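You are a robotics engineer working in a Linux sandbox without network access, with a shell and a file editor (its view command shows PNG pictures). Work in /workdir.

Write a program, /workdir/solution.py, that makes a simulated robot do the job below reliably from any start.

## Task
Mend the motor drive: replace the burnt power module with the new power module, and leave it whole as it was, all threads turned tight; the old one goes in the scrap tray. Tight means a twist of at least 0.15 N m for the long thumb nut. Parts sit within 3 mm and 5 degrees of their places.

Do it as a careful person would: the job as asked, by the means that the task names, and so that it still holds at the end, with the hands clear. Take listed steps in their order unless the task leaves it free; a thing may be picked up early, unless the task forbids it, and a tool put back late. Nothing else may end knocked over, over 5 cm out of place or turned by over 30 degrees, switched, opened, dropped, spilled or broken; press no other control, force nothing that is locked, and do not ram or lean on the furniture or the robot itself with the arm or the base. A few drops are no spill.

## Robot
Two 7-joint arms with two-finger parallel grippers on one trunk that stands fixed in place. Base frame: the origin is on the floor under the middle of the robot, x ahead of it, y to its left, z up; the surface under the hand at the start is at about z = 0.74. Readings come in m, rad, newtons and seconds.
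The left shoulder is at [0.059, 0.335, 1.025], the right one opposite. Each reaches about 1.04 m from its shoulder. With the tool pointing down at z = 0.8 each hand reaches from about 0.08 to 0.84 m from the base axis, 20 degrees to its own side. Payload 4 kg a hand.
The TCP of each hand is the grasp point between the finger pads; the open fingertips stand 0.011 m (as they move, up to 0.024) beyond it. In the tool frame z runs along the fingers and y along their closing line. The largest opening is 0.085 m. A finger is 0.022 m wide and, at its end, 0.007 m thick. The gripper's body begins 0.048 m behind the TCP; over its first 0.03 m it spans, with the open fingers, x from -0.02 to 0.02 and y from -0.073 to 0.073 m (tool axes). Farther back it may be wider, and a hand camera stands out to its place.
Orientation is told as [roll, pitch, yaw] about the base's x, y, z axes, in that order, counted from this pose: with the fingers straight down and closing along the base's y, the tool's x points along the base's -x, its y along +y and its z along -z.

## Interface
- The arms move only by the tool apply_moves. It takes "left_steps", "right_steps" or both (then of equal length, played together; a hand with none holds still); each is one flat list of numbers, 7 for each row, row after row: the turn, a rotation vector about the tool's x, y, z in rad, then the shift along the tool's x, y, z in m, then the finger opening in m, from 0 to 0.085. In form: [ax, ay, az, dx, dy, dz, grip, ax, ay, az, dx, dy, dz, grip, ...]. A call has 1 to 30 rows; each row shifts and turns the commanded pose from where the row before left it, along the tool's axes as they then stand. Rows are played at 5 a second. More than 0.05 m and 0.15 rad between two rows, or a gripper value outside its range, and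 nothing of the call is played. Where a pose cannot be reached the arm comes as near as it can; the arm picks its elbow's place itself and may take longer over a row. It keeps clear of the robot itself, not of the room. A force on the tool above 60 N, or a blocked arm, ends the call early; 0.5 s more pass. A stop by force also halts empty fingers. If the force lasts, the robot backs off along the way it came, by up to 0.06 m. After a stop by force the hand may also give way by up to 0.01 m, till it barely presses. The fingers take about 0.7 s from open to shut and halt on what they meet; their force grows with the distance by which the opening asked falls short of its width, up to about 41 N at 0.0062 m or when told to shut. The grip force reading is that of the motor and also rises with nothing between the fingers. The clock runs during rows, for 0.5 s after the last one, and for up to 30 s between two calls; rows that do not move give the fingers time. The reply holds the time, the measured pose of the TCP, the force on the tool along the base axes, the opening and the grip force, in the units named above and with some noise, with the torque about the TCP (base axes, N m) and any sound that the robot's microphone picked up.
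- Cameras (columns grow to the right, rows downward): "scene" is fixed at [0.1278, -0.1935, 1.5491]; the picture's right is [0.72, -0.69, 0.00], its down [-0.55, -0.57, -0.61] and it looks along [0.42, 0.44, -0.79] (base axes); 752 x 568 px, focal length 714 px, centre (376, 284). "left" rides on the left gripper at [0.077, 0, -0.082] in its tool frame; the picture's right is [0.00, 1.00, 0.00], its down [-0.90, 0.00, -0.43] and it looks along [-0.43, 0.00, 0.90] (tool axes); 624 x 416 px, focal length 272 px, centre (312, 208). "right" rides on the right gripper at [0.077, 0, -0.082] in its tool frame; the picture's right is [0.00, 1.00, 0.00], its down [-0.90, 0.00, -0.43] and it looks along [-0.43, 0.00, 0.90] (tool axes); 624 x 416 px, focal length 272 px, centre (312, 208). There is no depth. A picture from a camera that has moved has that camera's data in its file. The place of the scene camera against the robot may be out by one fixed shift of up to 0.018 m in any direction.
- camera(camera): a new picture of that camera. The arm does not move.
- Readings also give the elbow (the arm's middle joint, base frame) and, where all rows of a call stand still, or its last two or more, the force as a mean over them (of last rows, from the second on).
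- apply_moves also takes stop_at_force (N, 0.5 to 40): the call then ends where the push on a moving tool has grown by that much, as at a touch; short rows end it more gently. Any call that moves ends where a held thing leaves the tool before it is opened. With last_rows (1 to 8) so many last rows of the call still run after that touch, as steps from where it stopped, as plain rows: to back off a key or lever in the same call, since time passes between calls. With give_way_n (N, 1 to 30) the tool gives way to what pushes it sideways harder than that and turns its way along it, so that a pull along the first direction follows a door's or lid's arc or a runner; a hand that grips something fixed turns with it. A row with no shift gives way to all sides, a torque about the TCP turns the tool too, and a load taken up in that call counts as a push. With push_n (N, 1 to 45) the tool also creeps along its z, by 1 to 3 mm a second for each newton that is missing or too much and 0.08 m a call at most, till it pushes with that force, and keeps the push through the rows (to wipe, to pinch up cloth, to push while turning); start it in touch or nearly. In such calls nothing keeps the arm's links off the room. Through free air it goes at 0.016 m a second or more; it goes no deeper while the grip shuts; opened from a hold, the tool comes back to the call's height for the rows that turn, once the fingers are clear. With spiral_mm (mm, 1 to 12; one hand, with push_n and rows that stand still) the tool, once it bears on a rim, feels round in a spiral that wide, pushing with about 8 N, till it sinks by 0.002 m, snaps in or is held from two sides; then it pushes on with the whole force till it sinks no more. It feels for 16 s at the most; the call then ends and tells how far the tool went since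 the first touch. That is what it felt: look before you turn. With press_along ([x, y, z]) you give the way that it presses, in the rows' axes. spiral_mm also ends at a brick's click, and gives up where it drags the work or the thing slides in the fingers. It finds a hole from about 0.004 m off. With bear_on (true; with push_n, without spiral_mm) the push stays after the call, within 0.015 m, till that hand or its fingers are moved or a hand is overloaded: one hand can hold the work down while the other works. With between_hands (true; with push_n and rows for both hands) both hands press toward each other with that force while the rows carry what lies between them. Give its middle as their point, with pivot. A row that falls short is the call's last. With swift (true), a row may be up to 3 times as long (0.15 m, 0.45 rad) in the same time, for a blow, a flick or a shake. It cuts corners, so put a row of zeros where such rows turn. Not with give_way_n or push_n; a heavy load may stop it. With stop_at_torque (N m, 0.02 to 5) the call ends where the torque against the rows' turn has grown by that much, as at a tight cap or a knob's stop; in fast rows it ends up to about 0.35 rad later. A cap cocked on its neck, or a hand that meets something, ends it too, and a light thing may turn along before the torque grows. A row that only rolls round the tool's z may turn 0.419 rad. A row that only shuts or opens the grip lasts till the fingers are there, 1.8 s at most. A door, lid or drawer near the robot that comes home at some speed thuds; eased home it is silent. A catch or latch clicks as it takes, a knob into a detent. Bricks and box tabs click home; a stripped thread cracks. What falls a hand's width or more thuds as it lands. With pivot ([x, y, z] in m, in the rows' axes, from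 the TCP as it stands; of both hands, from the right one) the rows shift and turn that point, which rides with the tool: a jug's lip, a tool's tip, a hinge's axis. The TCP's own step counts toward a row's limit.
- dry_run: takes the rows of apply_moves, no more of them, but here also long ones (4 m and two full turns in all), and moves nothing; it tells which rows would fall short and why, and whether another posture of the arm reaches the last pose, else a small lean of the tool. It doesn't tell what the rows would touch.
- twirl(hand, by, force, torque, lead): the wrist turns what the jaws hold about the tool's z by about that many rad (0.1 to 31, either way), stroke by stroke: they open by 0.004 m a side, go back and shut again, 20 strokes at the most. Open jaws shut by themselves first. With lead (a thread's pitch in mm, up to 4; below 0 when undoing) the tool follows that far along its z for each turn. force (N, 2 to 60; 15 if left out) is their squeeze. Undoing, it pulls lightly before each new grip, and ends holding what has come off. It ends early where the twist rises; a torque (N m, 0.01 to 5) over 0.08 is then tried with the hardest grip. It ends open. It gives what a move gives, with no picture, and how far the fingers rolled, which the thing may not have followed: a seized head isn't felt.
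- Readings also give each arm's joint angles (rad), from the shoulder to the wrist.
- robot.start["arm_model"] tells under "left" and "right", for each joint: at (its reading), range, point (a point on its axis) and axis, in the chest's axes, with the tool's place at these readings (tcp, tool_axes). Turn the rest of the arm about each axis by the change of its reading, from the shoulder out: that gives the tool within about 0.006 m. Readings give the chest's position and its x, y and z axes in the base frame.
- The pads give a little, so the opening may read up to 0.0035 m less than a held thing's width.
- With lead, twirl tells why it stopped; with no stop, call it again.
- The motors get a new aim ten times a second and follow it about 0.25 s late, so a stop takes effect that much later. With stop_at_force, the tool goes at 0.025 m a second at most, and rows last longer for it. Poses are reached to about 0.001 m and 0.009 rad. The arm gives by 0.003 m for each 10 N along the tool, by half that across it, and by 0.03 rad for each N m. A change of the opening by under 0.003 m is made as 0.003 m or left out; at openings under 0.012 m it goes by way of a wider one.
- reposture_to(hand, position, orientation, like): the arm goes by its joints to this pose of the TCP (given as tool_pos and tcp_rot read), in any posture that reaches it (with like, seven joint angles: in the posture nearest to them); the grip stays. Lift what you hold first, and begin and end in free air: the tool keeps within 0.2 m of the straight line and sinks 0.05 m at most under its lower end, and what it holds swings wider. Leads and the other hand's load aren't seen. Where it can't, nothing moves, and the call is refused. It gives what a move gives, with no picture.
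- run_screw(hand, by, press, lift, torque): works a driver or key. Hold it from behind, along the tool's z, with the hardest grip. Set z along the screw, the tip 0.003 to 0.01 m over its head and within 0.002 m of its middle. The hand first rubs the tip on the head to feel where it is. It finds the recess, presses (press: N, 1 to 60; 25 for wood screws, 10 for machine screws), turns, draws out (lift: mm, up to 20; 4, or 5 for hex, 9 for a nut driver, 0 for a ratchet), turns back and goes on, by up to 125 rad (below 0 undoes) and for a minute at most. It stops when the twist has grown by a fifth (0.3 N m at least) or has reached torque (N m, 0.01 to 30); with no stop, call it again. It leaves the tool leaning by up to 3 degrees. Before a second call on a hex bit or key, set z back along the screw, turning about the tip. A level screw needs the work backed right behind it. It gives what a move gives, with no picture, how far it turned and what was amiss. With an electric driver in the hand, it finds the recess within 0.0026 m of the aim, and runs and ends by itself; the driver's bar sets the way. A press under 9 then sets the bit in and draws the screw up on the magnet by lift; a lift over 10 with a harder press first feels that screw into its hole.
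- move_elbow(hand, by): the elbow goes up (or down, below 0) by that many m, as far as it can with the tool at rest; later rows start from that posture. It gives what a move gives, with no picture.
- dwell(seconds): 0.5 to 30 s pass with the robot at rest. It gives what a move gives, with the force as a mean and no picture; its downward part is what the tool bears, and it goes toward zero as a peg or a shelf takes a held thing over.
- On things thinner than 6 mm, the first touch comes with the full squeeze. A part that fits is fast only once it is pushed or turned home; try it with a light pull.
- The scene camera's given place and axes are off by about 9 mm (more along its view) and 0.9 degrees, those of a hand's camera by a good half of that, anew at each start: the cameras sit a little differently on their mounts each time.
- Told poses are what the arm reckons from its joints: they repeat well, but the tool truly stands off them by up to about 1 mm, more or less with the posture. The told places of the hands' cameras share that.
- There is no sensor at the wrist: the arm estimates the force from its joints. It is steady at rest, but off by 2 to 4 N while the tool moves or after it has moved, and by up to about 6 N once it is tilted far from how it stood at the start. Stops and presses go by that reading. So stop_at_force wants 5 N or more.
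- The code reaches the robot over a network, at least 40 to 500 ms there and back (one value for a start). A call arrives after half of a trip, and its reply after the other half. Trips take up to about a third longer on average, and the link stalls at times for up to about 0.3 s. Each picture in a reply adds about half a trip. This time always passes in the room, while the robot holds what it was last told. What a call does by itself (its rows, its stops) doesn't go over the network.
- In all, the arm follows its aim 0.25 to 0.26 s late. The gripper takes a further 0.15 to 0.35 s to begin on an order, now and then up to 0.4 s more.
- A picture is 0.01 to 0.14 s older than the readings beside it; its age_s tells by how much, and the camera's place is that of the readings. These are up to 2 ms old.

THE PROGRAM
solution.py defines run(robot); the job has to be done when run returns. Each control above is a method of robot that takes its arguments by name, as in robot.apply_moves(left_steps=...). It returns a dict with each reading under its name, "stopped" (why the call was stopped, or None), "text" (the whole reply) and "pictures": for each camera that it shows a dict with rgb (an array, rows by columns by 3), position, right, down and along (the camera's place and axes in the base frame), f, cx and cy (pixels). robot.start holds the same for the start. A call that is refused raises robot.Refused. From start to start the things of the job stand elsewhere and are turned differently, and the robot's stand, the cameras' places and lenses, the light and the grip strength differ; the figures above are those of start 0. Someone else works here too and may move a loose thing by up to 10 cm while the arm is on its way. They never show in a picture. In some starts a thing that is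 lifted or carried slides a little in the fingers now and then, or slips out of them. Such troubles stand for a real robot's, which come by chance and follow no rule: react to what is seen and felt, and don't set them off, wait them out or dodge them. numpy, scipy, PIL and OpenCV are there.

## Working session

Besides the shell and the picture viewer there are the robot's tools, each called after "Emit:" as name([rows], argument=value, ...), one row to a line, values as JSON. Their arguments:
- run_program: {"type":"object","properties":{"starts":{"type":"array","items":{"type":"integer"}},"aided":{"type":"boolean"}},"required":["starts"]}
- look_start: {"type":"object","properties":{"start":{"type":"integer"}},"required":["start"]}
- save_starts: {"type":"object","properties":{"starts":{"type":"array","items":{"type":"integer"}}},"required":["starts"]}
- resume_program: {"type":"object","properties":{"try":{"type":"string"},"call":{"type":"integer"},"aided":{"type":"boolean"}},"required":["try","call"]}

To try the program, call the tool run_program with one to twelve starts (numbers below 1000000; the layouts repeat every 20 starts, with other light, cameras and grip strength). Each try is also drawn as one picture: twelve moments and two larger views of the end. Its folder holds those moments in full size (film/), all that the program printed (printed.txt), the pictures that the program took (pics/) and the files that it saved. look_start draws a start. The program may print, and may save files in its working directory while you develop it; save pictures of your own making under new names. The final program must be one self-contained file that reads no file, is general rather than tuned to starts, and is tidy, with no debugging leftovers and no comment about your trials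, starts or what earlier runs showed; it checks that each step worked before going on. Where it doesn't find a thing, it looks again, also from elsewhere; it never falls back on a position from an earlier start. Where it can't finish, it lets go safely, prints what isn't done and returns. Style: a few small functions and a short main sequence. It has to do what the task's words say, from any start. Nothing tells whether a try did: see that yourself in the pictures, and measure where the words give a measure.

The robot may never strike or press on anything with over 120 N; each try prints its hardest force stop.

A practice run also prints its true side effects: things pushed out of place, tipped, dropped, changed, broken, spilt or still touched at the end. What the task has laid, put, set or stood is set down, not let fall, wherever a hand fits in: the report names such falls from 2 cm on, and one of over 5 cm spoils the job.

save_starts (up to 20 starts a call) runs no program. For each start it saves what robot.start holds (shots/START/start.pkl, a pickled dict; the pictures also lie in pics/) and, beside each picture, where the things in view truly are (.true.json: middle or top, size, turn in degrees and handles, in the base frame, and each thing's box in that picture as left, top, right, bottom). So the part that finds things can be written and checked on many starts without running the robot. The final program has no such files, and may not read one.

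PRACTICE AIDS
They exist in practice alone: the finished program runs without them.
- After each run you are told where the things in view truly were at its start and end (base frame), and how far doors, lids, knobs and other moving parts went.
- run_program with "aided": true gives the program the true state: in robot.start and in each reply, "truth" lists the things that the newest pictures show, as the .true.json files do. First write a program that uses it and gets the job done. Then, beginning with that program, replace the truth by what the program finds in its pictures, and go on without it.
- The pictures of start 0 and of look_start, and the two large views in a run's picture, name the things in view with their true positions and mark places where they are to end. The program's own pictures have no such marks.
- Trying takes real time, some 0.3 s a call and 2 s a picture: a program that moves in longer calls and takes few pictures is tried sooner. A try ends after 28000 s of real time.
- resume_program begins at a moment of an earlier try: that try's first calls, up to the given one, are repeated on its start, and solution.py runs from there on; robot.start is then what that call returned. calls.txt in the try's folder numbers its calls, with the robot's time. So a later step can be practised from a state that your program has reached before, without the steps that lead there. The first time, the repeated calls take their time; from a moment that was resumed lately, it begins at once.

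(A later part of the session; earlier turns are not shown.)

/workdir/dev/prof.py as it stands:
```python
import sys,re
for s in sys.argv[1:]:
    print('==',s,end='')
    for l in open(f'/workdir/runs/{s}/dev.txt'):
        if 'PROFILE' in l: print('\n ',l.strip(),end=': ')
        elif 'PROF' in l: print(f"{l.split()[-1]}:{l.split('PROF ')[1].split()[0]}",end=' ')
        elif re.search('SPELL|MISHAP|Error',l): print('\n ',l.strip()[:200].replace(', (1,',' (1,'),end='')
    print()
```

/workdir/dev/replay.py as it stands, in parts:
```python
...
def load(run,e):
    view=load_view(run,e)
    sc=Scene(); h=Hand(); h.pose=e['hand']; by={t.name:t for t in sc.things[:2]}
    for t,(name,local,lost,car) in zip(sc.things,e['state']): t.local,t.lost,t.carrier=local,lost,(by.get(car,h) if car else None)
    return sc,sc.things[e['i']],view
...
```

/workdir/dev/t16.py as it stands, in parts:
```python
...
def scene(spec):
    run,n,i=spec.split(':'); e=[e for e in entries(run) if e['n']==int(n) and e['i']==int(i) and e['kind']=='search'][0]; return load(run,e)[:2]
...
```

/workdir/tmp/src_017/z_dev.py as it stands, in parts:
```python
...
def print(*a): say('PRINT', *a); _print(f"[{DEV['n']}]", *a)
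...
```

```bash
cd /workdir && python dev/prof.py 019_start{72,77,85,89,91} 020_start{72,76,77,78,85,89,91} | cut -c1-420
```

```text
== 019_start72
  [413 1395.5] PROFILE 0 3: -103.0:0.21 -104.0:0.10 -104.0:0.01 -104.0:0.30 -104.0:0.18 -104.0:0.31 -104.0:0.29 -104.0:0.26 -104.0:0.03 -104.0:0.05 -104.0:0.50 
  [512 1490.7] PROFILE 1 -2: -104.0:-0.25 -104.0:-0.26 -104.0:-0.15 -104.0:-0.15 -104.0:0.00 -104.0:-0.16 -103.0:-0.35 -103.0:-0.29 -103.0:-0.19 -103.0:0.00 
  [595 1568.5] PROFILE 0 6: -103.0:0.33 -103.0:0.33 -103.0:0.10 -103.0:-0.04 -103.0:0.01 -103.0:0.35 -103.0:0.16 -103.0:0.10 -103.0:-0.10 -103.0:0.11 -104.0:0.43 
  [695 1662.1] PROFILE 1 3: -104.0:0.15 -104.0:-0.01 -104.0:-0.06 -104.0:-0.08 -104.0:0.39 -104.0:0.30 -104.0:0.13 -104.0:0.04 -104.0:-0.01 -105.0:0.36 -105.0:0.44 
  [795 1756.1] PROFILE 0 1: -106.0:0.41 -106.0:0.26 -106.0:0.15 -106.0:-0.01 -106.0:0.03 
== 019_start77
  [ 64  189.6] PROFILE 0 2: -115.0:0.11 -115.0:-0.01 -116.0:0.22 -120.0:0.44 
  [104  244.2] PROFILE 0 -3: -121.0:-0.12 -121.0:-0.12 -121.0:-0.11 -121.0:-0.08 -121.0:-0.04 -121.0:0.02 -121.0:0.08 -121.0:-0.02 -121.0:0.02 -121.0:0.10 -121.0:-0.09 -121.0:-0.09 -121.0:-0.08 -121.0:-0.08 -121.0:-0.06 
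  [224  368.7] PROFILE 1 -3: -121.0:-0.31 -121.0:-0.25 -121.0:-0.17 -121.0:-0.08 -121.0:-0.03 -121.0:-0.06 -121.0:-0.03 -121.0:-0.05 -121.0:-0.12 -121.0:-0.08 -121.0:0.01 -121.0:0.02 -121.0:0.07 -121.0:0.03 -121.0:-0.01 
  [344  494.4] PROFILE 0 2: -121.0:0.03 -121.0:0.12 -121.0:0.15 -121.0:0.11 -121.0:0.08 -121.0:0.01 -121.0:0.06 -121.0:0.11 -121.0:0.09 -121.0:0.04 
  [427  582.1] PROFILE 1 2: -121.0:-0.02 -121.0:0.01 -121.0:0.06 -121.0:0.07 -121.0:0.02 -121.0:0.03 -121.0:0.01 -121.0:-0.01 -121.0:0.06 -121.0:0.06 
  [510  669.1] PROFILE 0 1: -121.0:0.03 -121.0:0.02 -121.0:0.11 -121.0:0.18 -121.0:0.27 
  [556  718.5] PROFILE 1 1: -121.0:0.06 -121.0:-0.00 -121.0:0.05 -121.0:0.17 -121.0:0.20 
  [602  767.6] PROFILE 0 2: -121.0:0.07 -121.0:-0.02 -121.0:0.19 -127.0:0.38 -127.0:0.39 -127.0:0.25 -127.0:0.11 -127.0:0.01 -130.0:0.35 -131.0:0.41 
  [685  854.7] PROFILE 1 2: -131.0:0.20 -131.0:0.10 -132.0:0.39 -136.0:0.43 
== 019_start85
  [178  763.7] SPELL 14  nuts [(0, (15, 0.8))] cooler [(0.754, 0)] drv -113.0
  [182  834.8] SPELL 14  nuts [(0, (96, 0.798))] cooler [(0.754, 0)] drv -113.0
  [186  890.6] SPELL 14 the twist at the wrist rose to the torque asked for nuts [(0, (294, 0.796))] cooler [(0.754, 0)] drv -118.0
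  [186  890.6] PROFILE 0 2: -122.0:0.34 -130.0:0.45 
  [217  918.1] PROFILE 0 -3: -130.0:-0.16 -130.0:-0.21 -130.0:-0.11 -130.0:-0.04 -130.0:-0.08 -130.0:-0.01 -130.0:-0.05 -130.0:-0.02 -130.0:0.13 -130.0:0.14 -130.0:0.02 -130.0:0.03 -130.0:0.06 -130.0:0.10 -130.0:-0.00 
  [337 1010.7] PROFILE 0 4: -130.0:-0.02 -130.0:0.03 -130.0:0.08 -130.0:0.12 -130.0:0.20 -130.0:-0.01 -130.0:0.02 -130.0:-0.14 -130.0:-0.01 -130.0:0.03 -130.0:0.02 -130.0:0.04 -130.0:0.06 -130.0:0.14 -130.0:0.13 -134.0:0.27 -142.0:0.37 -150.0:0.37 -159.0:0.33 -165.0:0.24 
== 019_start89
  [ 57  176.3] PROFILE 0 -3: -122.0:-0.09 -122.0:-0.02 -122.0:-0.17 -122.0:-0.18 -122.0:-0.09 -122.0:-0.03 -122.0:-0.07 -122.0:-0.06 -122.0:0.07 -122.0:0.01 -122.0:-0.00 -122.0:0.02 -122.0:-0.07 -122.0:-0.11 -122.0:0.03 
  [176  315.4] PROFILE 0 5: -122.0:0.09 -122.0:0.07 -122.0:0.03 -122.0:0.09 -122.0:0.09 -122.0:0.01 -122.0:-0.01 -122.0:-0.04 -122.0:-0.02 -122.0:0.01 -122.0:0.11 -122.0:0.10 -122.0:0.23 -122.0:0.34 -122.0:0.29 -122.0:0.07 -122.0:-0.07 -122.0:0.10 -122.0:0.28 -122.0:0.23 -122.0:0.07 -122.0:-0.09 -122.0:0.12 -122.0:0.34 -122.0:0.24 
  [370  528.5] PROFILE 1 -3: -122.0:-0.14 -122.0:-0.10 -122.0:-0.21 -122.0:-0.25 -122.0:-0.24 -122.0:-0.07 -122.0:-0.04 -122.0:-0.03 -122.0:0.02 -122.0:0.04 -122.0:-0.14 -122.0:-0.10 -122.0:-0.06 -122.0:-0.06 -122.0:-0.03 
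  [490  661.4] PROFILE 1 5: -122.0:0.03 -122.0:0.04 -122.0:-0.02 -122.0:-0.02 -122.0:0.03 -122.0:-0.02 -122.0:-0.01 -122.0:-0.07 -122.0:0.01 -122.0:0.00 -122.0:0.08 -122.0:0.17 -122.0:0.31 -122.0:0.44 
== 019_start91
  [ 91  435.9] PROFILE 0 -4: -95.0:-0.27 -95.0:0.00 -95.0:0.07 -95.0:0.07 -95.0:0.13 -95.0:-0.12 -95.0:-0.03 -95.0:-0.11 -95.0:-0.01 -95.0:-0.10 -95.0:0.03 -95.0:-0.10 -95.0:-0.08 -95.0:0.04 -95.0:-0.04 -95.0:-0.07 -95.0:-0.13 -95.0:-0.03 -95.0:-0.03 -95.0:-0.02 
  [248  592.0] PROFILE 0 6: -95.0:0.05 -95.0:0.05 -95.0:-0.01 -95.0:-0.11 -95.0:-0.11 -95.0:-0.00 -95.0:-0.01 -95.0:0.08 -95.0:0.02 -95.0:-0.00 -95.0:0.06 -95.0:0.05 -95.0:-0.00 -95.0:-0.11 -95.0:-0.03 -95.0:0.04 -95.0:0.05 -95.0:-0.01 -95.0:0.19 -95.0:0.35 -95.0:0.21 -95.0:0.02 -95.0:0.26 -104.0:0.30 -112.0:0.26 -119.0:0.37 -120.0:0.40 -120.0:0.25 -120.0:0.14 -120.0:0.04 
== 020_start72
  [221  847.8] SPELL 0 16  TOTAL 840 nuts [(0, (322, 0.799)) (1, (292, 0.801))] cooler [(0.788, 0)] drv -104.0
  [225  921.0] SPELL 0 15.9  TOTAL 1740 nuts [(0, (142, 0.797)) (1, (292, 0.801))] cooler [(0.788, 0)] drv -104.0
  [236  995.5] SPELL 1 16  TOTAL 850 nuts [(0, (142, 0.797)) (1, (62, 0.799))] cooler [(0.788, 0)] drv -104.0
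  [240 1069.9] SPELL 1 16  TOTAL 1750 nuts [(0, (142, 0.797)) (1, (242, 0.797))] cooler [(0.788, 0)] drv -104.0
  [244 1102.2] SPELL 1 5.2  TOTAL 2050 nuts [(0, (142, 0.797)) (1, (182, 0.797))] cooler [(0.788, 0)] drv -104.0
  [244 1102.2] PROFILE 1 7: 2059:0.11 2068:-0.07 2077:-0.02 2086:0.02 2095:0.02 2104:0.00 2113:-0.05 2122:0.02 2131:0.07 2140:0.10 2149:0.07 2158:0.09 2161:0.18 2161:0.10 2161:-0.15 2161:0.38 2161:0.26 2161:0.16 2161:0.14 2161:0.11 2161:0.44 
  [418 1264.4] PROFILE 1 -2: 2153:-0.34 2143:-0.16 2134:-0.11 2125:-0.05 2116:0.07 2107:-0.13 2098:-0.10 2089:-0.03 2080:-0.07 2071:0.04 
== 020_start76
  [240  833.1] SPELL 1 16  TOTAL 840 nuts [(1, (122, 0.799))] cooler [(0.788, 0)] drv -60.0
  [244  906.9] SPELL 1 16  TOTAL 1741 nuts [(1, (303, 0.797))] cooler [(0.788, 0)] drv -60.0
  [248  939.3] SPELL 1 5.4  TOTAL 2050 nuts [(1, (252, 0.797))] cooler [(0.788, 0)] drv -60.0
  [248  939.3] PROFILE 1 7: 2054:0.09 2063:0.00 2072:0.05 2082:0.06 2091:0.04 2100:0.05 2109:-0.02 2117:-0.09 2127:0.03 2136:0.02 2145:0.01 2154:-0.02 2163:0.04 2172:0.02 2180:0.03 2189:-0.02 2198:-0.06 2208:0.05 2216:0.06 2226:0.04 2234:0.02 2243:0.00 2252:0.03 2262:-0.07 2270:0.07 2280:0.04 2289:-0.08 2297:-0.10 2307:-0.06 2315:-0.05 2324:-0.06 2333:-0.13 2342:0.01 2351:0.09 2360:0.09 
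  [548 1227.2] SPELL 0 16  TOTAL 918 nuts [(0, (130, 0.799)) (1, (202, 0.796))] cooler [(0.788, 2)] drv -60.0
  [552 1290.7] SPELL 0 16  TOTAL 1600 nuts [(0, (92, 0.798)) (1, (202, 0.796))] cooler [(0.788, 1)] drv -60.0
  [556 1336.3] SPELL 0 16 the twist at the wri TOTAL 1890 nuts [(0, (22, 0.797)) (1, (202, 0.796))] cooler [(0.788, 1)] drv -60.0
  [556 1336.3] PROFILE 0 2: 1898:0.16 1907:0.12 1916:0.15 1925:0.20 1934:0.20 1943:0.10 1951:0.12 1960:0.21 1969:0.23 1978:0.24 
== 020_start77
  [267  955.0] SPELL 0 16  TOTAL 840 nuts [(0, (52, 0.799)) (1, (293, 0.801))] cooler [(0.788, 0)] drv -115.0
  [271 1029.0] SPELL 0 15.9  TOTAL 1741 nuts [(0, (233, 0.797)) (1, (293, 0.801))] cooler [(0.788, 0)] drv -115.0
  [282 1105.2] SPELL 1 16  TOTAL 849 nuts [(0, (233, 0.797)) (1, (62, 0.799))] cooler [(0.788, 0)] drv -115.0
  [286 1179.6] SPELL 1 16  TOTAL 1749 nuts [(0, (233, 0.797)) (1, (242, 0.797))] cooler [(0.788, 0)] drv -115.0
  [290 1212.8] SPELL 1 5.3  TOTAL 2050 nuts [(0, (233, 0.797)) (1, (183, 0.797))] cooler [(0.788, 0)] drv -115.0
  [290 1212.8] PROFILE 1 7: 2059:-0.03 2068:-0.01 2077:0.04 2086:0.02 2095:0.03 2104:0.06 2113:0.03 2122:0.04 2131:-0.01 2140:-0.01 2149:0.08 2158:0.01 2167:-0.03 2176:-0.02 2185:0.04 2194:0.02 2203:0.07 2212:0.07 2221:0.07 2230:0.00 2239:-0.02 2248:-0.04 2257:0.01 2266:0.04 2275:0.10 2284:0.18 2292:0.20 2293:0.13 2294:-0.04 2294:-0.03 2302:0.20 2310:0.27 2318:0.40 2324:0.35 2327:0.36 
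  [558 1491.4] PROFILE 1 -4: 2327:-0.03 2324:-0.26 2316:-0.33 2307:-0.30 2298:-0.21 2288:-0.23 2279:-0.23 2270:-0.19 2261:-0.16 2252:-0.19 2242:-0.10 2233:-0.04 2224:-0.05 2215:0.03 2206:0.04 2197:0.00 2188:0.02 2179:-0.04 2170:-0.05 2161:-0.05 
== 020_start78
  [125  687.3] MISHAP the thumb nut is not where it was
  [150  737.4] MISHAP the motor drive is not where it was
  except Mishap as m: say('MISHAP', m); w.recover()
== 020_start85
  [274  898.7] SPELL 1 16  TOTAL 911 nuts [(0, (204, 0.801)) (1, (129, 0.799))] cooler [(0.788, 0)] drv -114.0
  [278  969.9] SPELL 1 14.6  TOTAL 1750 nuts [(0, (205, 0.801)) (1, (248, 0.797))] cooler [(0.788, 0)] drv -114.0
  [290 1047.8] SPELL 0 16  TOTAL 810 nuts [(0, (294, 0.799)) (1, (248, 0.797))] cooler [(0.788, 0)] drv -114.0
  [294 1120.0] SPELL 0 16  TOTAL 1710 nuts [(0, (114, 0.797)) (1, (248, 0.797))] cooler [(0.788, 0)] drv -114.0
  [298 1184.0] SPELL 0 15.5 the twist at the wri TOTAL 2282 nuts [(0, (326, 0.796)) (1, (248, 0.797))] cooler [(0.788, 1)] drv -114.0
  [298 1184.0] PROFILE 0 1: 2290:0.02 2295:0.12 2296:0.09 2297:0.03 2296:-0.08 
  [356 1274.8] SPELL 1 14.8 the twist at the wri TOTAL 2044 nuts [(0, (340, 0.796)) (1, (182, 0.797))] cooler [(0.788, 0)] drv -114.0
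  [356 1274.8] PROFILE 1 2: 2053:0.14 2056:0.12 2056:0.00 2056:-0.12 2064:0.12 2073:0.12 2082:0.08 2090:0.03 2099:0.08 2108:0.12 
  [439 1340.2] PROFILE 1 -2: 2102:-0.07 2093:-0.05 2084:-0.07 2075:-0.13 2066:-0.16 2057:-0.07 2048:-0.15 2039:-0.14 2030:-0.13 2021:-0.08 
  [522 1403.0] PROFILE 1 3: 2028:0.08 2037:0.08 2046:0.02 2054:0.09 2063:0.08 2072:0.20 2081:0.23 2090:0.28 2099:0.31 2108:0.26 2117:0.30 2126:0.22 2134:0.27 2143:0.25 2152:0.30 
  [644 1497.7] PROFILE 0 -2: 2295:-0.44 
  [669 1521.8] PROFILE 0 3: 2296:0.39 2295:0.36 2295:0.28 2295:0.15 2295:0.02 2296:0.41 2297:0.30 2297:0.23 2297:0.08 2296:-0.10 2296:0.36 2297:0.29 2297:0.21 2296:0.12 2296:-0.10 
== 020_start89
  [123  716.7] MISHAP the cooler slipped out of the fingers
  [185  840.1] MISHAP the thumb nut slipped out of the fingers
  [224  972.2] SPELL 1 16  TOTAL 911 nuts [(0, (203, 0.801)) (1, (265, 0.799))] cooler [(0.754, 0)] drv -122.0
  [228 1035.1] SPELL 1 16  TOTAL 1701 nuts [(0, (203, 0.801)) (1, (335, 0.798))] cooler [(0.754, 0)] drv -123.0
  [232 1090.1] SPELL 1 15.7 the twist at the wri TOTAL 2161 nuts [(0, (203, 0.801)) (1, (75, 0.796))] cooler [(0.754, 0)] drv -126.0
  [243 1170.1] SPELL 0 16  TOTAL 917 nuts [(0, (40, 0.799)) (1, (75, 0.796))] cooler [(0.754, 0)] drv -125.0
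  [247 1232.6] SPELL 0 16  TOTAL 1697 nuts [(0, (100, 0.798)) (1, (75, 0.796))] cooler [(0.754, 0)] drv -125.0
  [251 1287.9] SPELL 0 15.8 the twist at the wri TOTAL 2159 nuts [(0, (202, 0.796)) (1, (75, 0.796))] cooler [(0.754, 0)] drv -127.0
== 020_start91
  [268  967.7] SPELL 0 16  TOTAL 884 nuts [(0, (86, 0.799)) (1, (13, 0.801))] cooler [(0.788, 0)] drv -95.0
  [272 1041.5] SPELL 0 16  TOTAL 1791 nuts [(0, (273, 0.797)) (1, (13, 0.801))] cooler [(0.788, 0)] drv -95.0
  [276 1074.3] SPELL 0 4.9  TOTAL 2070 nuts [(0, (192, 0.797)) (1, (13, 0.801))] cooler [(0.788, 0)] drv -95.0
  [287 1151.2] SPELL 1 16  TOTAL 889 nuts [(0, (192, 0.797)) (1, (182, 0.799))] cooler [(0.788, 0)] drv -95.0
  [291 1224.6] SPELL 1 16  TOTAL 1789 nuts [(0, (192, 0.797)) (1, (2, 0.797))] cooler [(0.788, 0)] drv -95.0
  [295 1257.7] SPELL 1 4.9  TOTAL 2070 nuts [(0, (192, 0.797)) (1, (283, 0.797))] cooler [(0.788, 0)] drv -95.0
  [295 1257.7] PROFILE 1 1: 2080:-0.03 2089:0.08 2100:0.05 2110:-0.10 2119:-0.01 
  [341 1307.0] PROFILE 0 1: 2079:0.01 2088:-0.03 2097:0.09 2106:0.03 2115:0.03 
  [387 1353.9] PROFILE 1 1: 2134:0.20 2142:-0.01 2151:-0.04 2160:-0.03 2169:0.15 
  [433 1400.8] PROFILE 0 1: 2124:-0.08 2133:0.12 2142:0.03 2151:-0.09 2160:0.00 
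  [479 1446.7] PROFILE 1 2: 2178:-0.07 2187:-0.10 2196:0.08 2205:0.19 2213:0.29 2221:0.19 2227:0.34 2232:0.37 2235:0.28 2236:0.34 
  [562 1528.4] PROFILE 0 2: 2169:0.03 2178:0.12 2187:0.15 2196:0.17 2204:0.23 2211:0.36 2213:0.38 2214:0.20 2214:0.06 2214:0.11 
  [645 1610.5] PROFILE 1 -2: 2236:-0.16 2236:-0.14 2235:-0.28 2230:-0.34 2221:-0.59 2212:-0.22 2203:-0.16 2194:-0.05 2184:-0.16 2175:-0.16 
  [728 1692.4] PROFILE 0 -2: 2207:-0.30 2198:-0.01 2189:-0.11 2180:-0.05 2171:0.01 2163:-0.05 2153:-0.03 2145:0.11 2136:0.05 2126:-0.08 
```

```bash
cd /workdir && python - <<'E'
import json,glob
f=sorted(glob.glob('shots/*/pics/*scene.true.json'))[0]
print(f); print(open(f).read()[:3000])
E
ls runs/020_start91; cat runs/020_start91/calls.txt | head -5; grep -n -i "sound\|click\|heard" runs/020_start91/dev.txt | head
```

```text
shots/0/pics/000_scene.true.json
{"time_s": 0.0, "things": [{"name": "motor drive base", "centre": [0.484, 0.062, 0.764], "size": [0.16, 0.096, 0.048], "yaw": -72.0, "tilt": 0, "foot_top_z": [0.74, 0.788], "box": [370, 344, 517, 461]}, {"name": "new power module", "centre": [0.51, -0.106, 0.749], "size": [0.058, 0.037, 0.019], "yaw": -88.0, "tilt": 0, "foot_top_z": [0.74, 0.759], "box": [535, 448, 596, 507]}, {"name": "module cooler", "centre": [0.484, 0.062, 0.788], "size": [0.112, 0.044, 0.028], "yaw": -72.0, "tilt": 0, "foot_top_z": [0.773, 0.802], "box": [397, 355, 495, 423]}, {"name": "long thumb nut", "centre": [0.47, 0.104, 0.796], "size": [0.025, 0.025, 0.034], "yaw": -72.0, "tilt": 0, "foot_top_z": [0.779, 0.813], "box": [404, 349, 425, 376]}, {"name": "long thumb nut", "centre": [0.497, 0.02, 0.796], "size": [0.025, 0.025, 0.034], "yaw": -72.0, "tilt": 0, "foot_top_z": [0.779, 0.813], "box": [470, 379, 493, 406]}, {"name": "burnt power module",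 "centre": [0.484, 0.062, 0.764], "size": [0.058, 0.037, 0.019], "yaw": -72.0, "tilt": 0, "foot_top_z": [0.755, 0.774], "box": [417, 394, 461, 416]}, {"name": "scrap", "top": [0.484, 0.276, 0.744], "size": [0.104, 0.124], "yaw": -66.0}, {"name": "scrap tray", "centre": [0.484, 0.276, 0.754], "size": [0.11, 0.13, 0.028], "yaw": -66.0, "tilt": 0, "foot_top_z": [0.74, 0.768], "box": [274, 248, 383, 349]}, {"name": "yellow patch plug", "centre": [0.623, -0.288, 0.746], "size": [0.012, 0.012, 0.046], "yaw": -90.0, "tilt": 90, "foot_top_z": [0.74, 0.752], "box": [738, 519, 752, 547]}, {"name": "yellow patch lead", "centre": [0.513, -0.312, 0.743], "corners": [[0.454, -0.295, 0.742], [0.457, -0.333, 0.742], [0.592, -0.336, 0.746], [0.592, -0.288, 0.746]], "top_z": 0.746, "box": [720, 543, 742, 568]}, {"name": "yellow patch plug", "centre": [0.623, -0.336, 0.746], "size": [0.012, 0.012, 0.046], "yaw": -90.0, "tilt": 90, "foot_top_z": [0.74, 0.752]}, {"name": "radio module", "centre": [0.58, 0.475, 0.749], "size": [0.016, 0.024, 0.019], "yaw": -90.0, "tilt": 0, "foot_top_z": [0.74, 0.759], "box": [283, 181, 302, 199]}, {"name": "red patch plug", "centre": [0.623, -0.392, 0.746], "size": [0.012, 0.012, 0.046], "yaw": -90.0, "tilt": 90, "foot_top_z": [0.74, 0.752]}, {"name": "clip-in fan", "centre": [0.65, 0.465, 0.749], "size": [0.036, 0.036, 0.019], "yaw": -90.0, "tilt": 0, "foot_top_z": [0.74, 0.759], "box": [314, 163, 346, 185]}, {"name": "red patch lead", "centre": [0.514, -0.416, 0.743], "corners": [[0.454, -0.398, 0.742], [0.457, -0.435, 0.742], [0.592, -0.44, 0.746], [0.592, -0.392, 0.746]], "top_z": 0.746}, {"name": "four-pole plug", "centre": [0.575, 0.535, 0.751], "size": [0.012, 0.022, 0.022], "yaw": -90.0, "tilt": 0, "foot_top_z": [0.74, 0.762], "box": [258, 162, 274,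 181]}]}
calls.txt
dev.txt
film
film.png
log.pkl
pics
printed.txt
solution.py
1 8.1 s reposture_to
2 17.2 s reposture_to
3 20.2 s apply_moves
4 20.5 s camera
5 24.4 s apply_moves
```

```bash
cd /workdir && cat dev/t23.py; python dev/t23.py 018 | cut -c1-260
```

```text
from replay import *
import re
for run in sorted(os.path.basename(d) for d in glob.glob('/workdir/runs/'+sys.argv[1]+'_start*')):
    L=open(f'/workdir/runs/{run}/dev.txt').read().split('\n'); E=entries(run)
    ev=[(int(l[1:4]),'tw'+re.search(r"'by': (\S+),",l)[1][:4]+('!' if 'torque asked' in l else '')) for l in L if ' twirl ' in l and "'by': -" not in l]+[(int(l[1:4]),'chk'+l.split()[-1][0]) for l in L if 'TWIST' in l]
    first=min(ev)[0]; hist={0:[],1:[]}
    for e in E:
        if not e['n'] or e['n']<first-12: continue
        d=[x for x in e['truth'] if x['name']=='motor drive base']
        if not d: continue
        d=d[0]; ax=np.array([np.cos(np.radians(d['yaw'])),np.sin(np.radians(d['yaw'])),0])
        for x in [x for x in e['truth'] if 'centre' in x]:
            r=np.array(x['centre'])-d['centre']
            if x['name']=='long thumb nut' and abs(abs(r@ax)-.044)<.003 and abs(norm(r[:2])-.044)<.003 and .795<x['centre'][2]<.8025: hist[int(r@ax>0)].append((e['n'],x['yaw']-d['yaw'],x['centre'][2]))
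    for k in sorted(hist,key=lambda k:hist[k][0][0]):
        h=hist[k]; out=[]; y0=h[0][1]; last=0; pn=h[0][0]
        for n,y,z in h:
            a=(y0-y)%360
            if abs((a-last+180)%360-180)>1.5: out.append(f"{'+'.join(t for m,t in sorted(ev) if pn<=m<=n)}:{a:.0f}/{z*1e3-790:.0f}"); last=a
            pn=n
        print(run[9:],k,f'z0 {h[0][2]}',' '.join(out))
72 0 z0 0.801 tw16.0:119/9 tw16.0:298/7 tw14.0!:274/7 chkT:317/7
72 1 z0 0.801 tw16.0:136/9 tw16.0:316/7 tw14.0!:123/6 chkT:126/6
73 0 z0 0.801 tw16.0:140/9 tw16.0:320/7 tw14.0!:257/7 chkF:287/7 tw14.0!:358/7 chkT:1/7
73 1 z0 0.801 tw16.0:196/9 tw16.0:254/8 tw14.0!:120/6 chkT:128/6
74 1 z0 0.801 tw16.0:176/9 tw16.0:357/7 tw14.0!:1/7
74 0 z0 0.801 tw16.0:179/9 tw16.0:177/8 tw14.0!:119/6 chkT:139/6
75 0 z0 0.801 tw16.0:195/9 tw16.0:32/7 tw14.0!:356/7
75 1 z0 0.801 tw16.0:77/10 tw16.0:257/8 tw14.0!:105/6 chkT:125/6
76 0 z0 0.801 tw16.0:197/9 tw16.0:297/7 tw14.0!:238/7 chkT:262/7
76 1 z0 0.801 tw16.0:129/9 tw16.0:311/7 tw14.0!:123/6 chkT:150/6
77 1 z0 0.801 tw16.0:131/9 tw5.59:92/7 tw14.0!:323/7 chkT:332/7
77 0 z0 0.801 tw16.0:123/9 tw16.0:125/8 tw5.76:97/7 chkT:113/6
78 0 z0 0.801 tw16.0:181/9 tw16.0:18/7 tw14.0!:318/7 chkT:342/7
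78 1 z0 0.801 tw16.0:201/9 tw16.0:264/8 tw14.0!:112/6 chkT:127/6
79 0 z0 0.801 tw16.0:198/9 tw16.0:230/8 tw14.0!:183/7 chkT:214/7
79 1 z0 0.801 tw16.0:197/9 tw16.0:248/8 tw14.0!:143/6 chkT:148/6
81 0 z0 0.801 tw16.0:179/9 tw14.0!:177/8 tw14.0!:209/7 chkT:217/7
81 1 z0 0.801 tw16.0:196/9 tw16.0:26/7 tw14.0!:153/6 chkT:157/6
85 0 z0 0.801 tw16.0:94/9 tw16.0:274/7 tw14.0!:293/7 chkT:332/7
85 1 z0 0.801 tw16.0:196/9 tw16.0:33/7 tw14.0!:134/6 chkT:140/6
89 0 z0 0.801 tw16.0:197/9 tw16.0:257/8 tw14.0!:218/7 chkT:220/7
89 1 z0 0.801 tw16.0:197/9 tw16.0:278/7 tw14.0!:134/6 chkT:145/6
91 0 z0 0.801 tw16.0:170/9 tw16.0:351/7 tw14.0!:254/7 chkF:296/7 tw14.0!:310/7
91 1 z0 0.801 tw16.0:197/9 tw16.0:257/8 tw14.0!:113/6 chkT:127/6
```

```bash
cd /workdir && grep -n "STEP\|ON \|done\|force\|twirl" runs/020_start77/dev.txt | cut -c1-330 | head -70
```

```text
15:[ 33  102.6] STEP recover []
23:[ 64  198.2] done motor dr [0.458, 0.035, 0.764] y-115 t0 | new powe [0.518, -0.112, 0.749] y-57 t0 | module c [0.458, 0.035, 0.788] y-115 t0 | long thu [0.477, 0.075, 0.796] y-115 t0 | long thu [0.44, -0.005, 0.796] y-115 t0 | burnt po [0.458, 0.035, 0.764] y-115 t0 | scrap tr [0.559, 0.248, 0.754] y-66 t0
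24:[ 64  198.2] STEP set_aside ['thumb nut']
28:[ 73  285.4]    twirl left {'by': -16.0, 'force': 20.0, 'torque': 0.6} [0.4769, 0.0749, 0.8301] [0.003, -0.005, -0.078] F [0.6, -0.7, -1.2] w 0.0371 q [ 1.1  0.8  0.9  1.7 -0.7  1.  -3. ]  fingers rolled: -14.486 / strokes: 5
30:[ 76  355.4]    twirl left {'by': -16.0, 'force': 20.0, 'torque': 0.6} [0.4764, 0.0756, 0.8292] [-0.002, 0.001, -0.08] F [0.7, -0.7, 0.5] w 0.0352 q [ 1.1  0.8  0.9  1.7 -0.8  1.  -3. ]  fingers rolled: -12.566 / strokes: 5
32:[ 79  423.7]    twirl left {'by': -16.0, 'force': 20.0, 'torque': 0.6} [0.4752, 0.0759, 0.8332] [0.0, 0.002, -0.073] F [0.0, 0.0, 1.1] w 0.023 q [ 1.1  0.8  1.   1.7 -0.8  1.1 -3. ] it has come off its thread and is still held fingers rolled: -12.566 / strokes: 5
36:[ 87  441.6]    apply_moves left  [0.5802, -0.0009, 0.7844] [-0.002, -0.003, 0.993] F [1.4, 0.2, 0.9] w 0.023 q [ 0.4  1.  -0.3  1.1  0.3  1.   1.4] stopped in row 10 (left hand): force as much as was asked; the commanded pose now lies on the row's line, as f 
39:[ 91  445.2] done motor dr [0.458, 0.036, 0.764] y-114 t0 | new powe [0.518, -0.112, 0.749] y-57 t0 | module c [0.458, 0.036, 0.788] y-114 t0 | long thu [0.581, -0.001, 0.757] y34 t0 | long thu [0.44, -0.005, 0.796] y-114 t0 | burnt po [0.458, 0.036, 0.764] y-114 t0 | scrap tr [0.559, 0.248, 0.754] y-66 t0
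40:[ 91  445.2] STEP set_aside ['thumb nut']
44:[101  521.6]    twirl left {'by': -16.0, 'force': 20.0, 'torque': 0.6} [0.4393, -0.0046, 0.829] [0.002, 0.002, -0.426] F [0.6, 0.7, 0.1] w 0.0371 q [ 1.2  0.8  0.8  1.6 -0.7  1.  -2.9]  fingers rolled: -14.137 / strokes: 5
46:[104  592.4]    twirl left {'by': -16.0, 'force': 20.0, 'torque': 0.6} [0.4391, -0.0045, 0.8294] [-0.005, 0.005, -0.253] F [0.9, -1.0, -1.0] w 0.0352 q [ 1.2  0.8  0.9  1.6 -0.7  1.  -3. ]  fingers rolled: -12.741 / strokes: 5
48:[107  660.2]    twirl left {'by': -16.0, 'force': 20.0, 'torque': 0.6} [0.4385, -0.0044, 0.8341] [-0.005, -0.012, -0.259] F [0.8, -0.1, -1.0] w 0.023 q [ 1.3  0.8  0.9  1.6 -0.8  1.1 -3. ] it has come off its thread and is still held fingers rolled: -12.566 / strokes: 5
52:[115  677.1]    apply_moves left  [0.3703, 0.1402, 0.7854] [0.0, 0.002, 1.004] F [0.6, -0.6, 0.0] w 0.023 q [ 0.4  0.6 -0.2  2.1  0.3  0.5  1.3] stopped in row 10 (left hand): force as much as was asked; the commanded pose now lies on the row's line, as f 
55:[119  680.5] done motor dr [0.457, 0.035, 0.764] y-115 t0 | new powe [0.518, -0.112, 0.749] y-57 t0 | module c [0.457, 0.035, 0.788] y-115 t0 | long thu [0.581, -0.001, 0.757] y34 t0 | long thu [0.37, 0.14, 0.757] y35 t0 | burnt po [0.457, 0.035, 0.764] y-115 t0 | scrap tr [0.559, 0.248, 0.754] y-66 t0
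56:[119  680.5] STEP set_aside ['cooler']
63:[136  707.6]    apply_moves left  [0.3994, -0.1505, 0.7664] [0.0, 0.002, 0.609] F [1.1, -0.8, -1.2] w 0.0442 q [ 0.8  1.  -0.4  1.3  0.4  0.9  1.3] stopped in row 15 (left hand): force as much as was asked; the commanded pose now lies on the row's line, as f 
66:[140  711.0] done motor dr [0.457, 0.035, 0.764] y-115 t0 | new powe [0.518, -0.112, 0.749] y-57 t0 | module c [0.4, -0.15, 0.754] y-145 t0 | long thu [0.581, -0.001, 0.757] y34 t0 | long thu [0.37, 0.14, 0.757] y35 t0 | burnt po [0.457, 0.035, 0.764] y-115 t0 | scrap tr [0.559, 0.248, 0.754] y-66 t0
67:[140  711.0] STEP install ['burnt power module', 'scrap tray']
76:[157  739.3]    apply_moves left  [0.5583, 0.2483, 0.7708] [-0.005, -0.005, -2.718] F [0.8, -0.1, 2.6] w 0.0368 q [ 0.4  0.8  0.3  1.6 -0.3  0.8 -0.3] stopped in row 9 (left hand): force as much as was asked; the commanded pose now lies on the row's line, as fa 
79:[161  742.7] done motor dr [0.457, 0.035, 0.764] y-115 t0 | new powe [0.518, -0.112, 0.749] y-57 t0 | module c [0.4, -0.15, 0.754] y-145 t0 | long thu [0.581, -0.001, 0.757] y34 t0 | long thu [0.37, 0.14, 0.757] y35 t0 | burnt po [0.557, 0.248, 0.753] y24 t0 | scrap tr [0.559, 0.248, 0.754] y-66 t0
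80:[161  742.7] STEP install ['new power module', 'motor drive']
89:[178  768.9]    apply_moves left  [0.4572, 0.0352, 0.7811] [-0.009, 0.0, 1.14] F [1.2, -0.8, 0.7] w 0.0371 q [ 0.5  0.8 -0.2  1.7  0.2  0.7  1.2] stopped in row 8 (left hand): force as much as was asked; the commanded pose now lies on the row's line, as fa 
93:[182  772.4] done motor dr [0.457, 0.035, 0.764] y-115 t0 | new powe [0.457, 0.036, 0.764] y-115 t0 | module c [0.4, -0.15, 0.754] y-145 t0 | long thu [0.581, -0.001, 0.757] y34 t0 | long thu [0.37, 0.14, 0.757] y35 t0 | burnt po [0.557, 0.248, 0.753] y24 t0 | scrap tr [0.559, 0.248, 0.754] y-66 t0
94:[182  772.4] STEP install ['cooler', 'motor drive']
107:[204  805.3]    apply_moves left  [0.4564, 0.0347, 0.8003] [-0.002, 0.0, 1.141] F [0.2, -0.8, -0.4] w 0.0442 q [ 0.5  0.7 -0.2  1.7  0.2  0.8  1.2] stopped in row 13 (left hand): force as much as was asked; the commanded pose now lies on the row's line, as f 
111:[208  809.0] done motor dr [0.457, 0.035, 0.764] y-115 t0 | new powe [0.457, 0.036, 0.764] y-115 t0 | module c [0.457, 0.035, 0.788] y-115 t0 | long thu [0.581, -0.001, 0.757] y34 t0 | long thu [0.37, 0.14, 0.757] y35 t0 | burnt po [0.557, 0.248, 0.753] y24 t0 | scrap tr [0.559, 0.248, 0.754] y-66 t0
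112:[208  809.0] STEP install ['thumb nut', 'motor drive']
125:[229  843.4]    apply_moves left  [0.4756, 0.0753, 0.8292] [0.005, 0.009, 2.714] F [1.9, -0.1, 1.0] w 0.023 q [ 0.6  0.7  0.1  1.7 -0.1  0.8 -0. ] stopped in row 8 (left hand): force as much as was asked; the commanded pose now lies on the row's line, as fa 
129:[233  846.9] done motor dr [0.457, 0.035, 0.764] y-115 t0 | new powe [0.457, 0.035, 0.764] y-115 t0 | module c [0.457, 0.035, 0.788] y-115 t0 | long thu [0.475, 0.075, 0.801] y-47 t0 | long thu [0.37, 0.14, 0.757] y35 t0 | burnt po [0.557, 0.248, 0.753] y24 t0 | scrap tr [0.559, 0.248, 0.754] y-66 t0
130:[233  846.9] ON nuts [(0, (292, 0.801))] cooler [(0.788, 0)] drv -115.0
131:[233  846.9] STEP install ['thumb nut', 'motor drive']
142:[252  876.9]    apply_moves left  [0.439, -0.0049, 0.8288] [0.0, 0.011, 2.194] F [1.9, -1.5, 0.5] w 0.025 q [ 0.7  0.7 -0.   1.6  0.   0.8  0.2] stopped in row 9 (left hand): force as much as was asked; the commanded pose now lies on the row's line, as fa 
146:[256  880.3] done motor dr [0.457, 0.035, 0.764] y-115 t0 | new powe [0.457, 0.035, 0.764] y-115 t0 | module c [0.457, 0.035, 0.788] y-115 t0 | long thu [0.476, 0.075, 0.801] y-47 t0 | long thu [0.439, -0.005, 0.801] y-48 t0 | burnt po [0.557, 0.248, 0.753] y24 t0 | scrap tr [0.559, 0.248, 0.754] y-66 t0
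147:[256  880.3] ON nuts [(0, (292, 0.801)), (1, (293, 0.801))] cooler [(0.788, 0)] drv -115.0
151:[266  955.0]    twirl left {'by': 16.0, 'force': 15.0, 'torque': 0.2} [0.4758, 0.0752, 0.8283] [0.002, 0.0, -0.962] F [1.4, 0.2, -0.6] w 0.0352 q [ 0.   0.9 -1.   1.6  0.8  1.1  2.9]  fingers rolled: 14.661 / strokes: 6
154:[270 1029.0]    twirl left {'by': 15.88, 'force': 15.0, 'torque': 0.2} [0.4763, 0.0747, 0.8266] [0.002, -0.012, -0.976] F [0.7, 0.1, 0.5] w 0.0352 q [-0.   0.9 -1.   1.7  0.9  1.1  2.9]  fingers rolled: 15.708 / strokes: 6
159:[281 1105.2]    twirl left {'by': 16.0, 'force': 15.0, 'torque': 0.2} [0.4387, -0.0048, 0.8279] [0.003, -0.009, -1.136] F [1.1, 1.4, 2.2] w 0.0352 q [ 0.2  0.9 -1.   1.6  0.9  1.1  2.9]  fingers rolled: 14.835 / strokes: 6
162:[285 1179.6]    twirl left {'by': 16.0, 'force': 15.0, 'torque': 0.2} [0.4389, -0.005, 0.8277] [0.007, -0.016, -1.138] F [0.4, -0.9, 0.4] w 0.0352 q [ 0.2  0.9 -1.   1.6  0.9  1.1  2.9]  fingers rolled: 15.708 / strokes: 6
165:[289 1212.8]    twirl left {'by': 5.25, 'force': 15.0, 'torque': 0.2} [0.4393, -0.0048, 0.8269] [0.004, -0.002, -0.11] F [1.3, 0.3, 0.7] w 0.0352 q [ 0.3  0.9 -0.8  1.6  0.7  1.   2. ]  fingers rolled: 5.253 / strokes: 3
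231:[717 1658.7] PRINT Not done: put back the cooler and tighten its nuts.
```

```bash
cd /workdir && cat > dev/t24.py <<'E'
import pickle,sys,glob,os
for run in sys.argv[1:]:
    L=pickle.load(open(f'/workdir/runs/{run}/log.pkl','rb')); print('==',run); last={}
    for e in L:
        d=[x for x in e['truth'] if x['name']=='motor drive base']
        if not d: continue
        d=d[0]
        for x in e['truth']:
            if x['name'] in('module cooler','new power module','burnt power module','long thumb nut','motor drive base') and abs(x['centre'][0]-d['centre'][0])<.05 and abs(x['centre'][1]-d['centre'][1])<.05 and x['centre'][2]<.803:
                k=x['name']+(str(x['centre'][1]>d['centre'][1]) if 'nut' in x['name'] else '')
                v=(x['centre'][2],*x['foot_top_z'],x['tilt'],(round(x['yaw']-d['yaw'])%360 if 'nut' not in k else 0))
                if last.get(k)!=v: print('  ',e['n'],k,v); last[k]=v
E
python dev/t24.py 020_start72 020_start77 020_start91 020_start76
```

```text
== 020_start72
   8 motor drive base (0.764, 0.74, 0.788, 0, 0)
   8 module cooler (0.788, 0.773, 0.802, 0, 0)
   8 long thumb nutTrue (0.796, 0.779, 0.813, 0, 0)
   8 long thumb nutFalse (0.796, 0.779, 0.813, 0, 0)
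   18 burnt power module (0.764, 0.755, 0.774, 0, 0)
   74 long thumb nutTrue (0.798, 0.781, 0.815, 0, 0)
   77 long thumb nutTrue (0.8, 0.783, 0.817, 0, 0)
   102 module cooler (0.788, 0.774, 0.802, 0, 0)
   102 long thumb nutFalse (0.798, 0.781, 0.815, 0, 0)
   105 long thumb nutFalse (0.8, 0.783, 0.817, 0, 0)
   158 module cooler (0.788, 0.774, 0.802, 0, 359)
   184 module cooler (0.788, 0.774, 0.802, 0, 0)
   184 long thumb nutTrue (0.801, 0.784, 0.818, 0, 0)
   184 burnt power module (0.764, 0.755, 0.774, 0, 1)
   207 long thumb nutFalse (0.801, 0.784, 0.818, 0, 0)
   207 burnt power module (0.764, 0.755, 0.774, 0, 0)
   222 long thumb nutTrue (0.799, 0.782, 0.816, 0, 0)
   229 long thumb nutTrue (0.797, 0.78, 0.814, 0, 0)
   237 long thumb nutFalse (0.799, 0.782, 0.816, 0, 0)
   241 long thumb nutFalse (0.797, 0.78, 0.814, 0, 0)
   422 module cooler (0.788, 0.773, 0.802, 0, 0)
   422 long thumb nutFalse (0.796, 0.779, 0.813, 0, 0)
== 020_start77
   8 motor drive base (0.764, 0.74, 0.788, 0, 0)
   8 module cooler (0.788, 0.773, 0.802, 0, 0)
   8 long thumb nutTrue (0.796, 0.779, 0.813, 0, 0)
   8 long thumb nutFalse (0.796, 0.779, 0.813, 0, 0)
   8 burnt power module (0.764, 0.755, 0.774, 0, 0)
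   74 long thumb nutTrue (0.798, 0.781, 0.815, 0, 0)
   77 long thumb nutTrue (0.8, 0.783, 0.817, 0, 0)
   102 module cooler (0.788, 0.774, 0.802, 0, 0)
   102 long thumb nutFalse (0.798, 0.781, 0.815, 0, 0)
   105 module cooler (0.788, 0.774, 0.802, 0, 1)
   105 long thumb nutFalse (0.8, 0.783, 0.817, 0, 0)
   109 module cooler (0.788, 0.774, 0.802, 0, 0)
   177 new power module (0.775, 0.766, 0.785, 0, 0)
   179 new power module (0.764, 0.755, 0.774, 0, 0)
   230 long thumb nutTrue (0.801, 0.784, 0.818, 0, 0)
   253 long thumb nutFalse (0.801, 0.784, 0.818, 0, 0)
   268 long thumb nutTrue (0.799, 0.782, 0.816, 0, 0)
   275 long thumb nutTrue (0.797, 0.78, 0.814, 0, 0)
   283 long thumb nutFalse (0.799, 0.782, 0.816, 0, 0)
   287 long thumb nutFalse (0.797, 0.78, 0.814, 0, 0)
   562 new power module (0.764, 0.754, 0.774, 1, 0)
   562 module cooler (0.788, 0.773, 0.803, 1, 1)
   562 long thumb nutFalse (0.796, 0.779, 0.813, 0, 0)
== 020_start91
   8 motor drive base (0.764, 0.74, 0.788, 0, 0)
   8 module cooler (0.788, 0.773, 0.802, 0, 0)
   8 long thumb nutTrue (0.796, 0.779, 0.813, 0, 0)
   8 long thumb nutFalse (0.796, 0.779, 0.813, 0, 0)
   8 burnt power module (0.764, 0.755, 0.774, 0, 0)
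   75 long thumb nutTrue (0.798, 0.781, 0.815, 0, 0)
   78 long thumb nutTrue (0.8, 0.783, 0.817, 0, 0)
   82 module cooler (0.788, 0.773, 0.802, 0, 1)
   102 module cooler (0.788, 0.774, 0.802, 0, 0)
   102 long thumb nutFalse (0.798, 0.781, 0.815, 0, 0)
   105 long thumb nutFalse (0.8, 0.783, 0.817, 0, 0)
   178 new power module (0.775, 0.766, 0.785, 0, 0)
   180 new power module (0.764, 0.755, 0.774, 0, 0)
   183 new power module (0.764, 0.755, 0.774, 0, 359)
   207 module cooler (0.788, 0.773, 0.802, 0, 359)
   210 module cooler (0.788, 0.774, 0.802, 0, 359)
   228 new power module (0.764, 0.755, 0.774, 0, 0)
   228 module cooler (0.788, 0.774, 0.802, 0, 0)
   228 long thumb nutTrue (0.801, 0.784, 0.818, 0, 0)
   254 long thumb nutFalse (0.801, 0.784, 0.818, 0, 0)
   269 long thumb nutTrue (0.799, 0.782, 0.816, 0, 0)
   273 long thumb nutTrue (0.797, 0.78, 0.814, 0, 0)
   288 long thumb nutFalse (0.799, 0.782, 0.816, 0, 0)
   292 long thumb nutFalse (0.797, 0.78, 0.814, 0, 0)
   437 module cooler (0.788, 0.773, 0.802, 0, 0)
   437 long thumb nutFalse (0.796, 0.779, 0.813, 0, 0)
   483 module cooler (0.788, 0.774, 0.802, 0, 0)
   483 long thumb nutTrue (0.796, 0.779, 0.813, 0, 0)
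   566 module cooler (0.788, 0.773, 0.802, 0, 0)
   566 long thumb nutTrue (0.797, 0.78, 0.814, 0, 0)
   649 module cooler (0.787, 0.773, 0.802, 0, 0)
   649 long thumb nutTrue (0.796, 0.779, 0.813, 0, 0)
   732 module cooler (0.788, 0.773, 0.802, 0, 0)
== 020_start76
   8 motor drive base (0.764, 0.74, 0.788, 0, 0)
   8 module cooler (0.788, 0.773, 0.802, 0, 0)
   8 long thumb nutTrue (0.796, 0.779, 0.813, 0, 0)
   8 long thumb nutFalse (0.796, 0.779, 0.813, 0, 0)
   46 burnt power module (0.764, 0.755, 0.774, 0, 0)
   69 long thumb nutTrue (0.798, 0.781, 0.815, 0, 0)
   72 long thumb nutTrue (0.8, 0.783, 0.817, 0, 0)
   96 module cooler (0.788, 0.774, 0.802, 0, 0)
   96 long thumb nutFalse (0.798, 0.781, 0.815, 0, 0)
   99 module cooler (0.788, 0.774, 0.802, 0, 1)
   99 long thumb nutFalse (0.8, 0.783, 0.817, 0, 0)
   103 module cooler (0.788, 0.774, 0.802, 0, 0)
   170 new power module (0.776, 0.766, 0.786, 0, 1)
   174 new power module (0.775, 0.765, 0.784, 0, 0)
   177 new power module (0.764, 0.755, 0.774, 0, 0)
   203 module cooler (0.788, 0.773, 0.802, 0, 1)
   206 module cooler (0.788, 0.774, 0.802, 0, 1)
   226 long thumb nutFalse (0.801, 0.784, 0.818, 0, 0)
   241 module cooler (0.788, 0.774, 0.802, 0, 0)
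   241 long thumb nutFalse (0.799, 0.782, 0.816, 0, 0)
   245 long thumb nutFalse (0.797, 0.78, 0.814, 0, 0)
   520 new power module (0.765, 0.754, 0.775, 2, 0)
   520 module cooler (0.788, 0.773, 0.804, 2, 0)
   520 long thumb nutFalse (0.796, 0.779, 0.813, 0, 0)
   534 module cooler (0.788, 0.773, 0.804, 2, 1)
   534 long thumb nutTrue (0.801, 0.784, 0.818, 0, 0)
   537 module cooler (0.788, 0.772, 0.804, 2, 1)
   549 module cooler (0.788, 0.773, 0.804, 2, 0)
   549 long thumb nutTrue (0.799, 0.782, 0.816, 0, 0)
   553 new power module (0.764, 0.754, 0.774, 1, 359)
   553 module cooler (0.788, 0.773, 0.803, 1, 359)
   553 long thumb nutTrue (0.798, 0.781, 0.815, 0, 0)
   560 module cooler (0.788, 0.773, 0.802, 1, 359)
   560 long thumb nutTrue (0.797, 0.78, 0.814, 0, 0)
```

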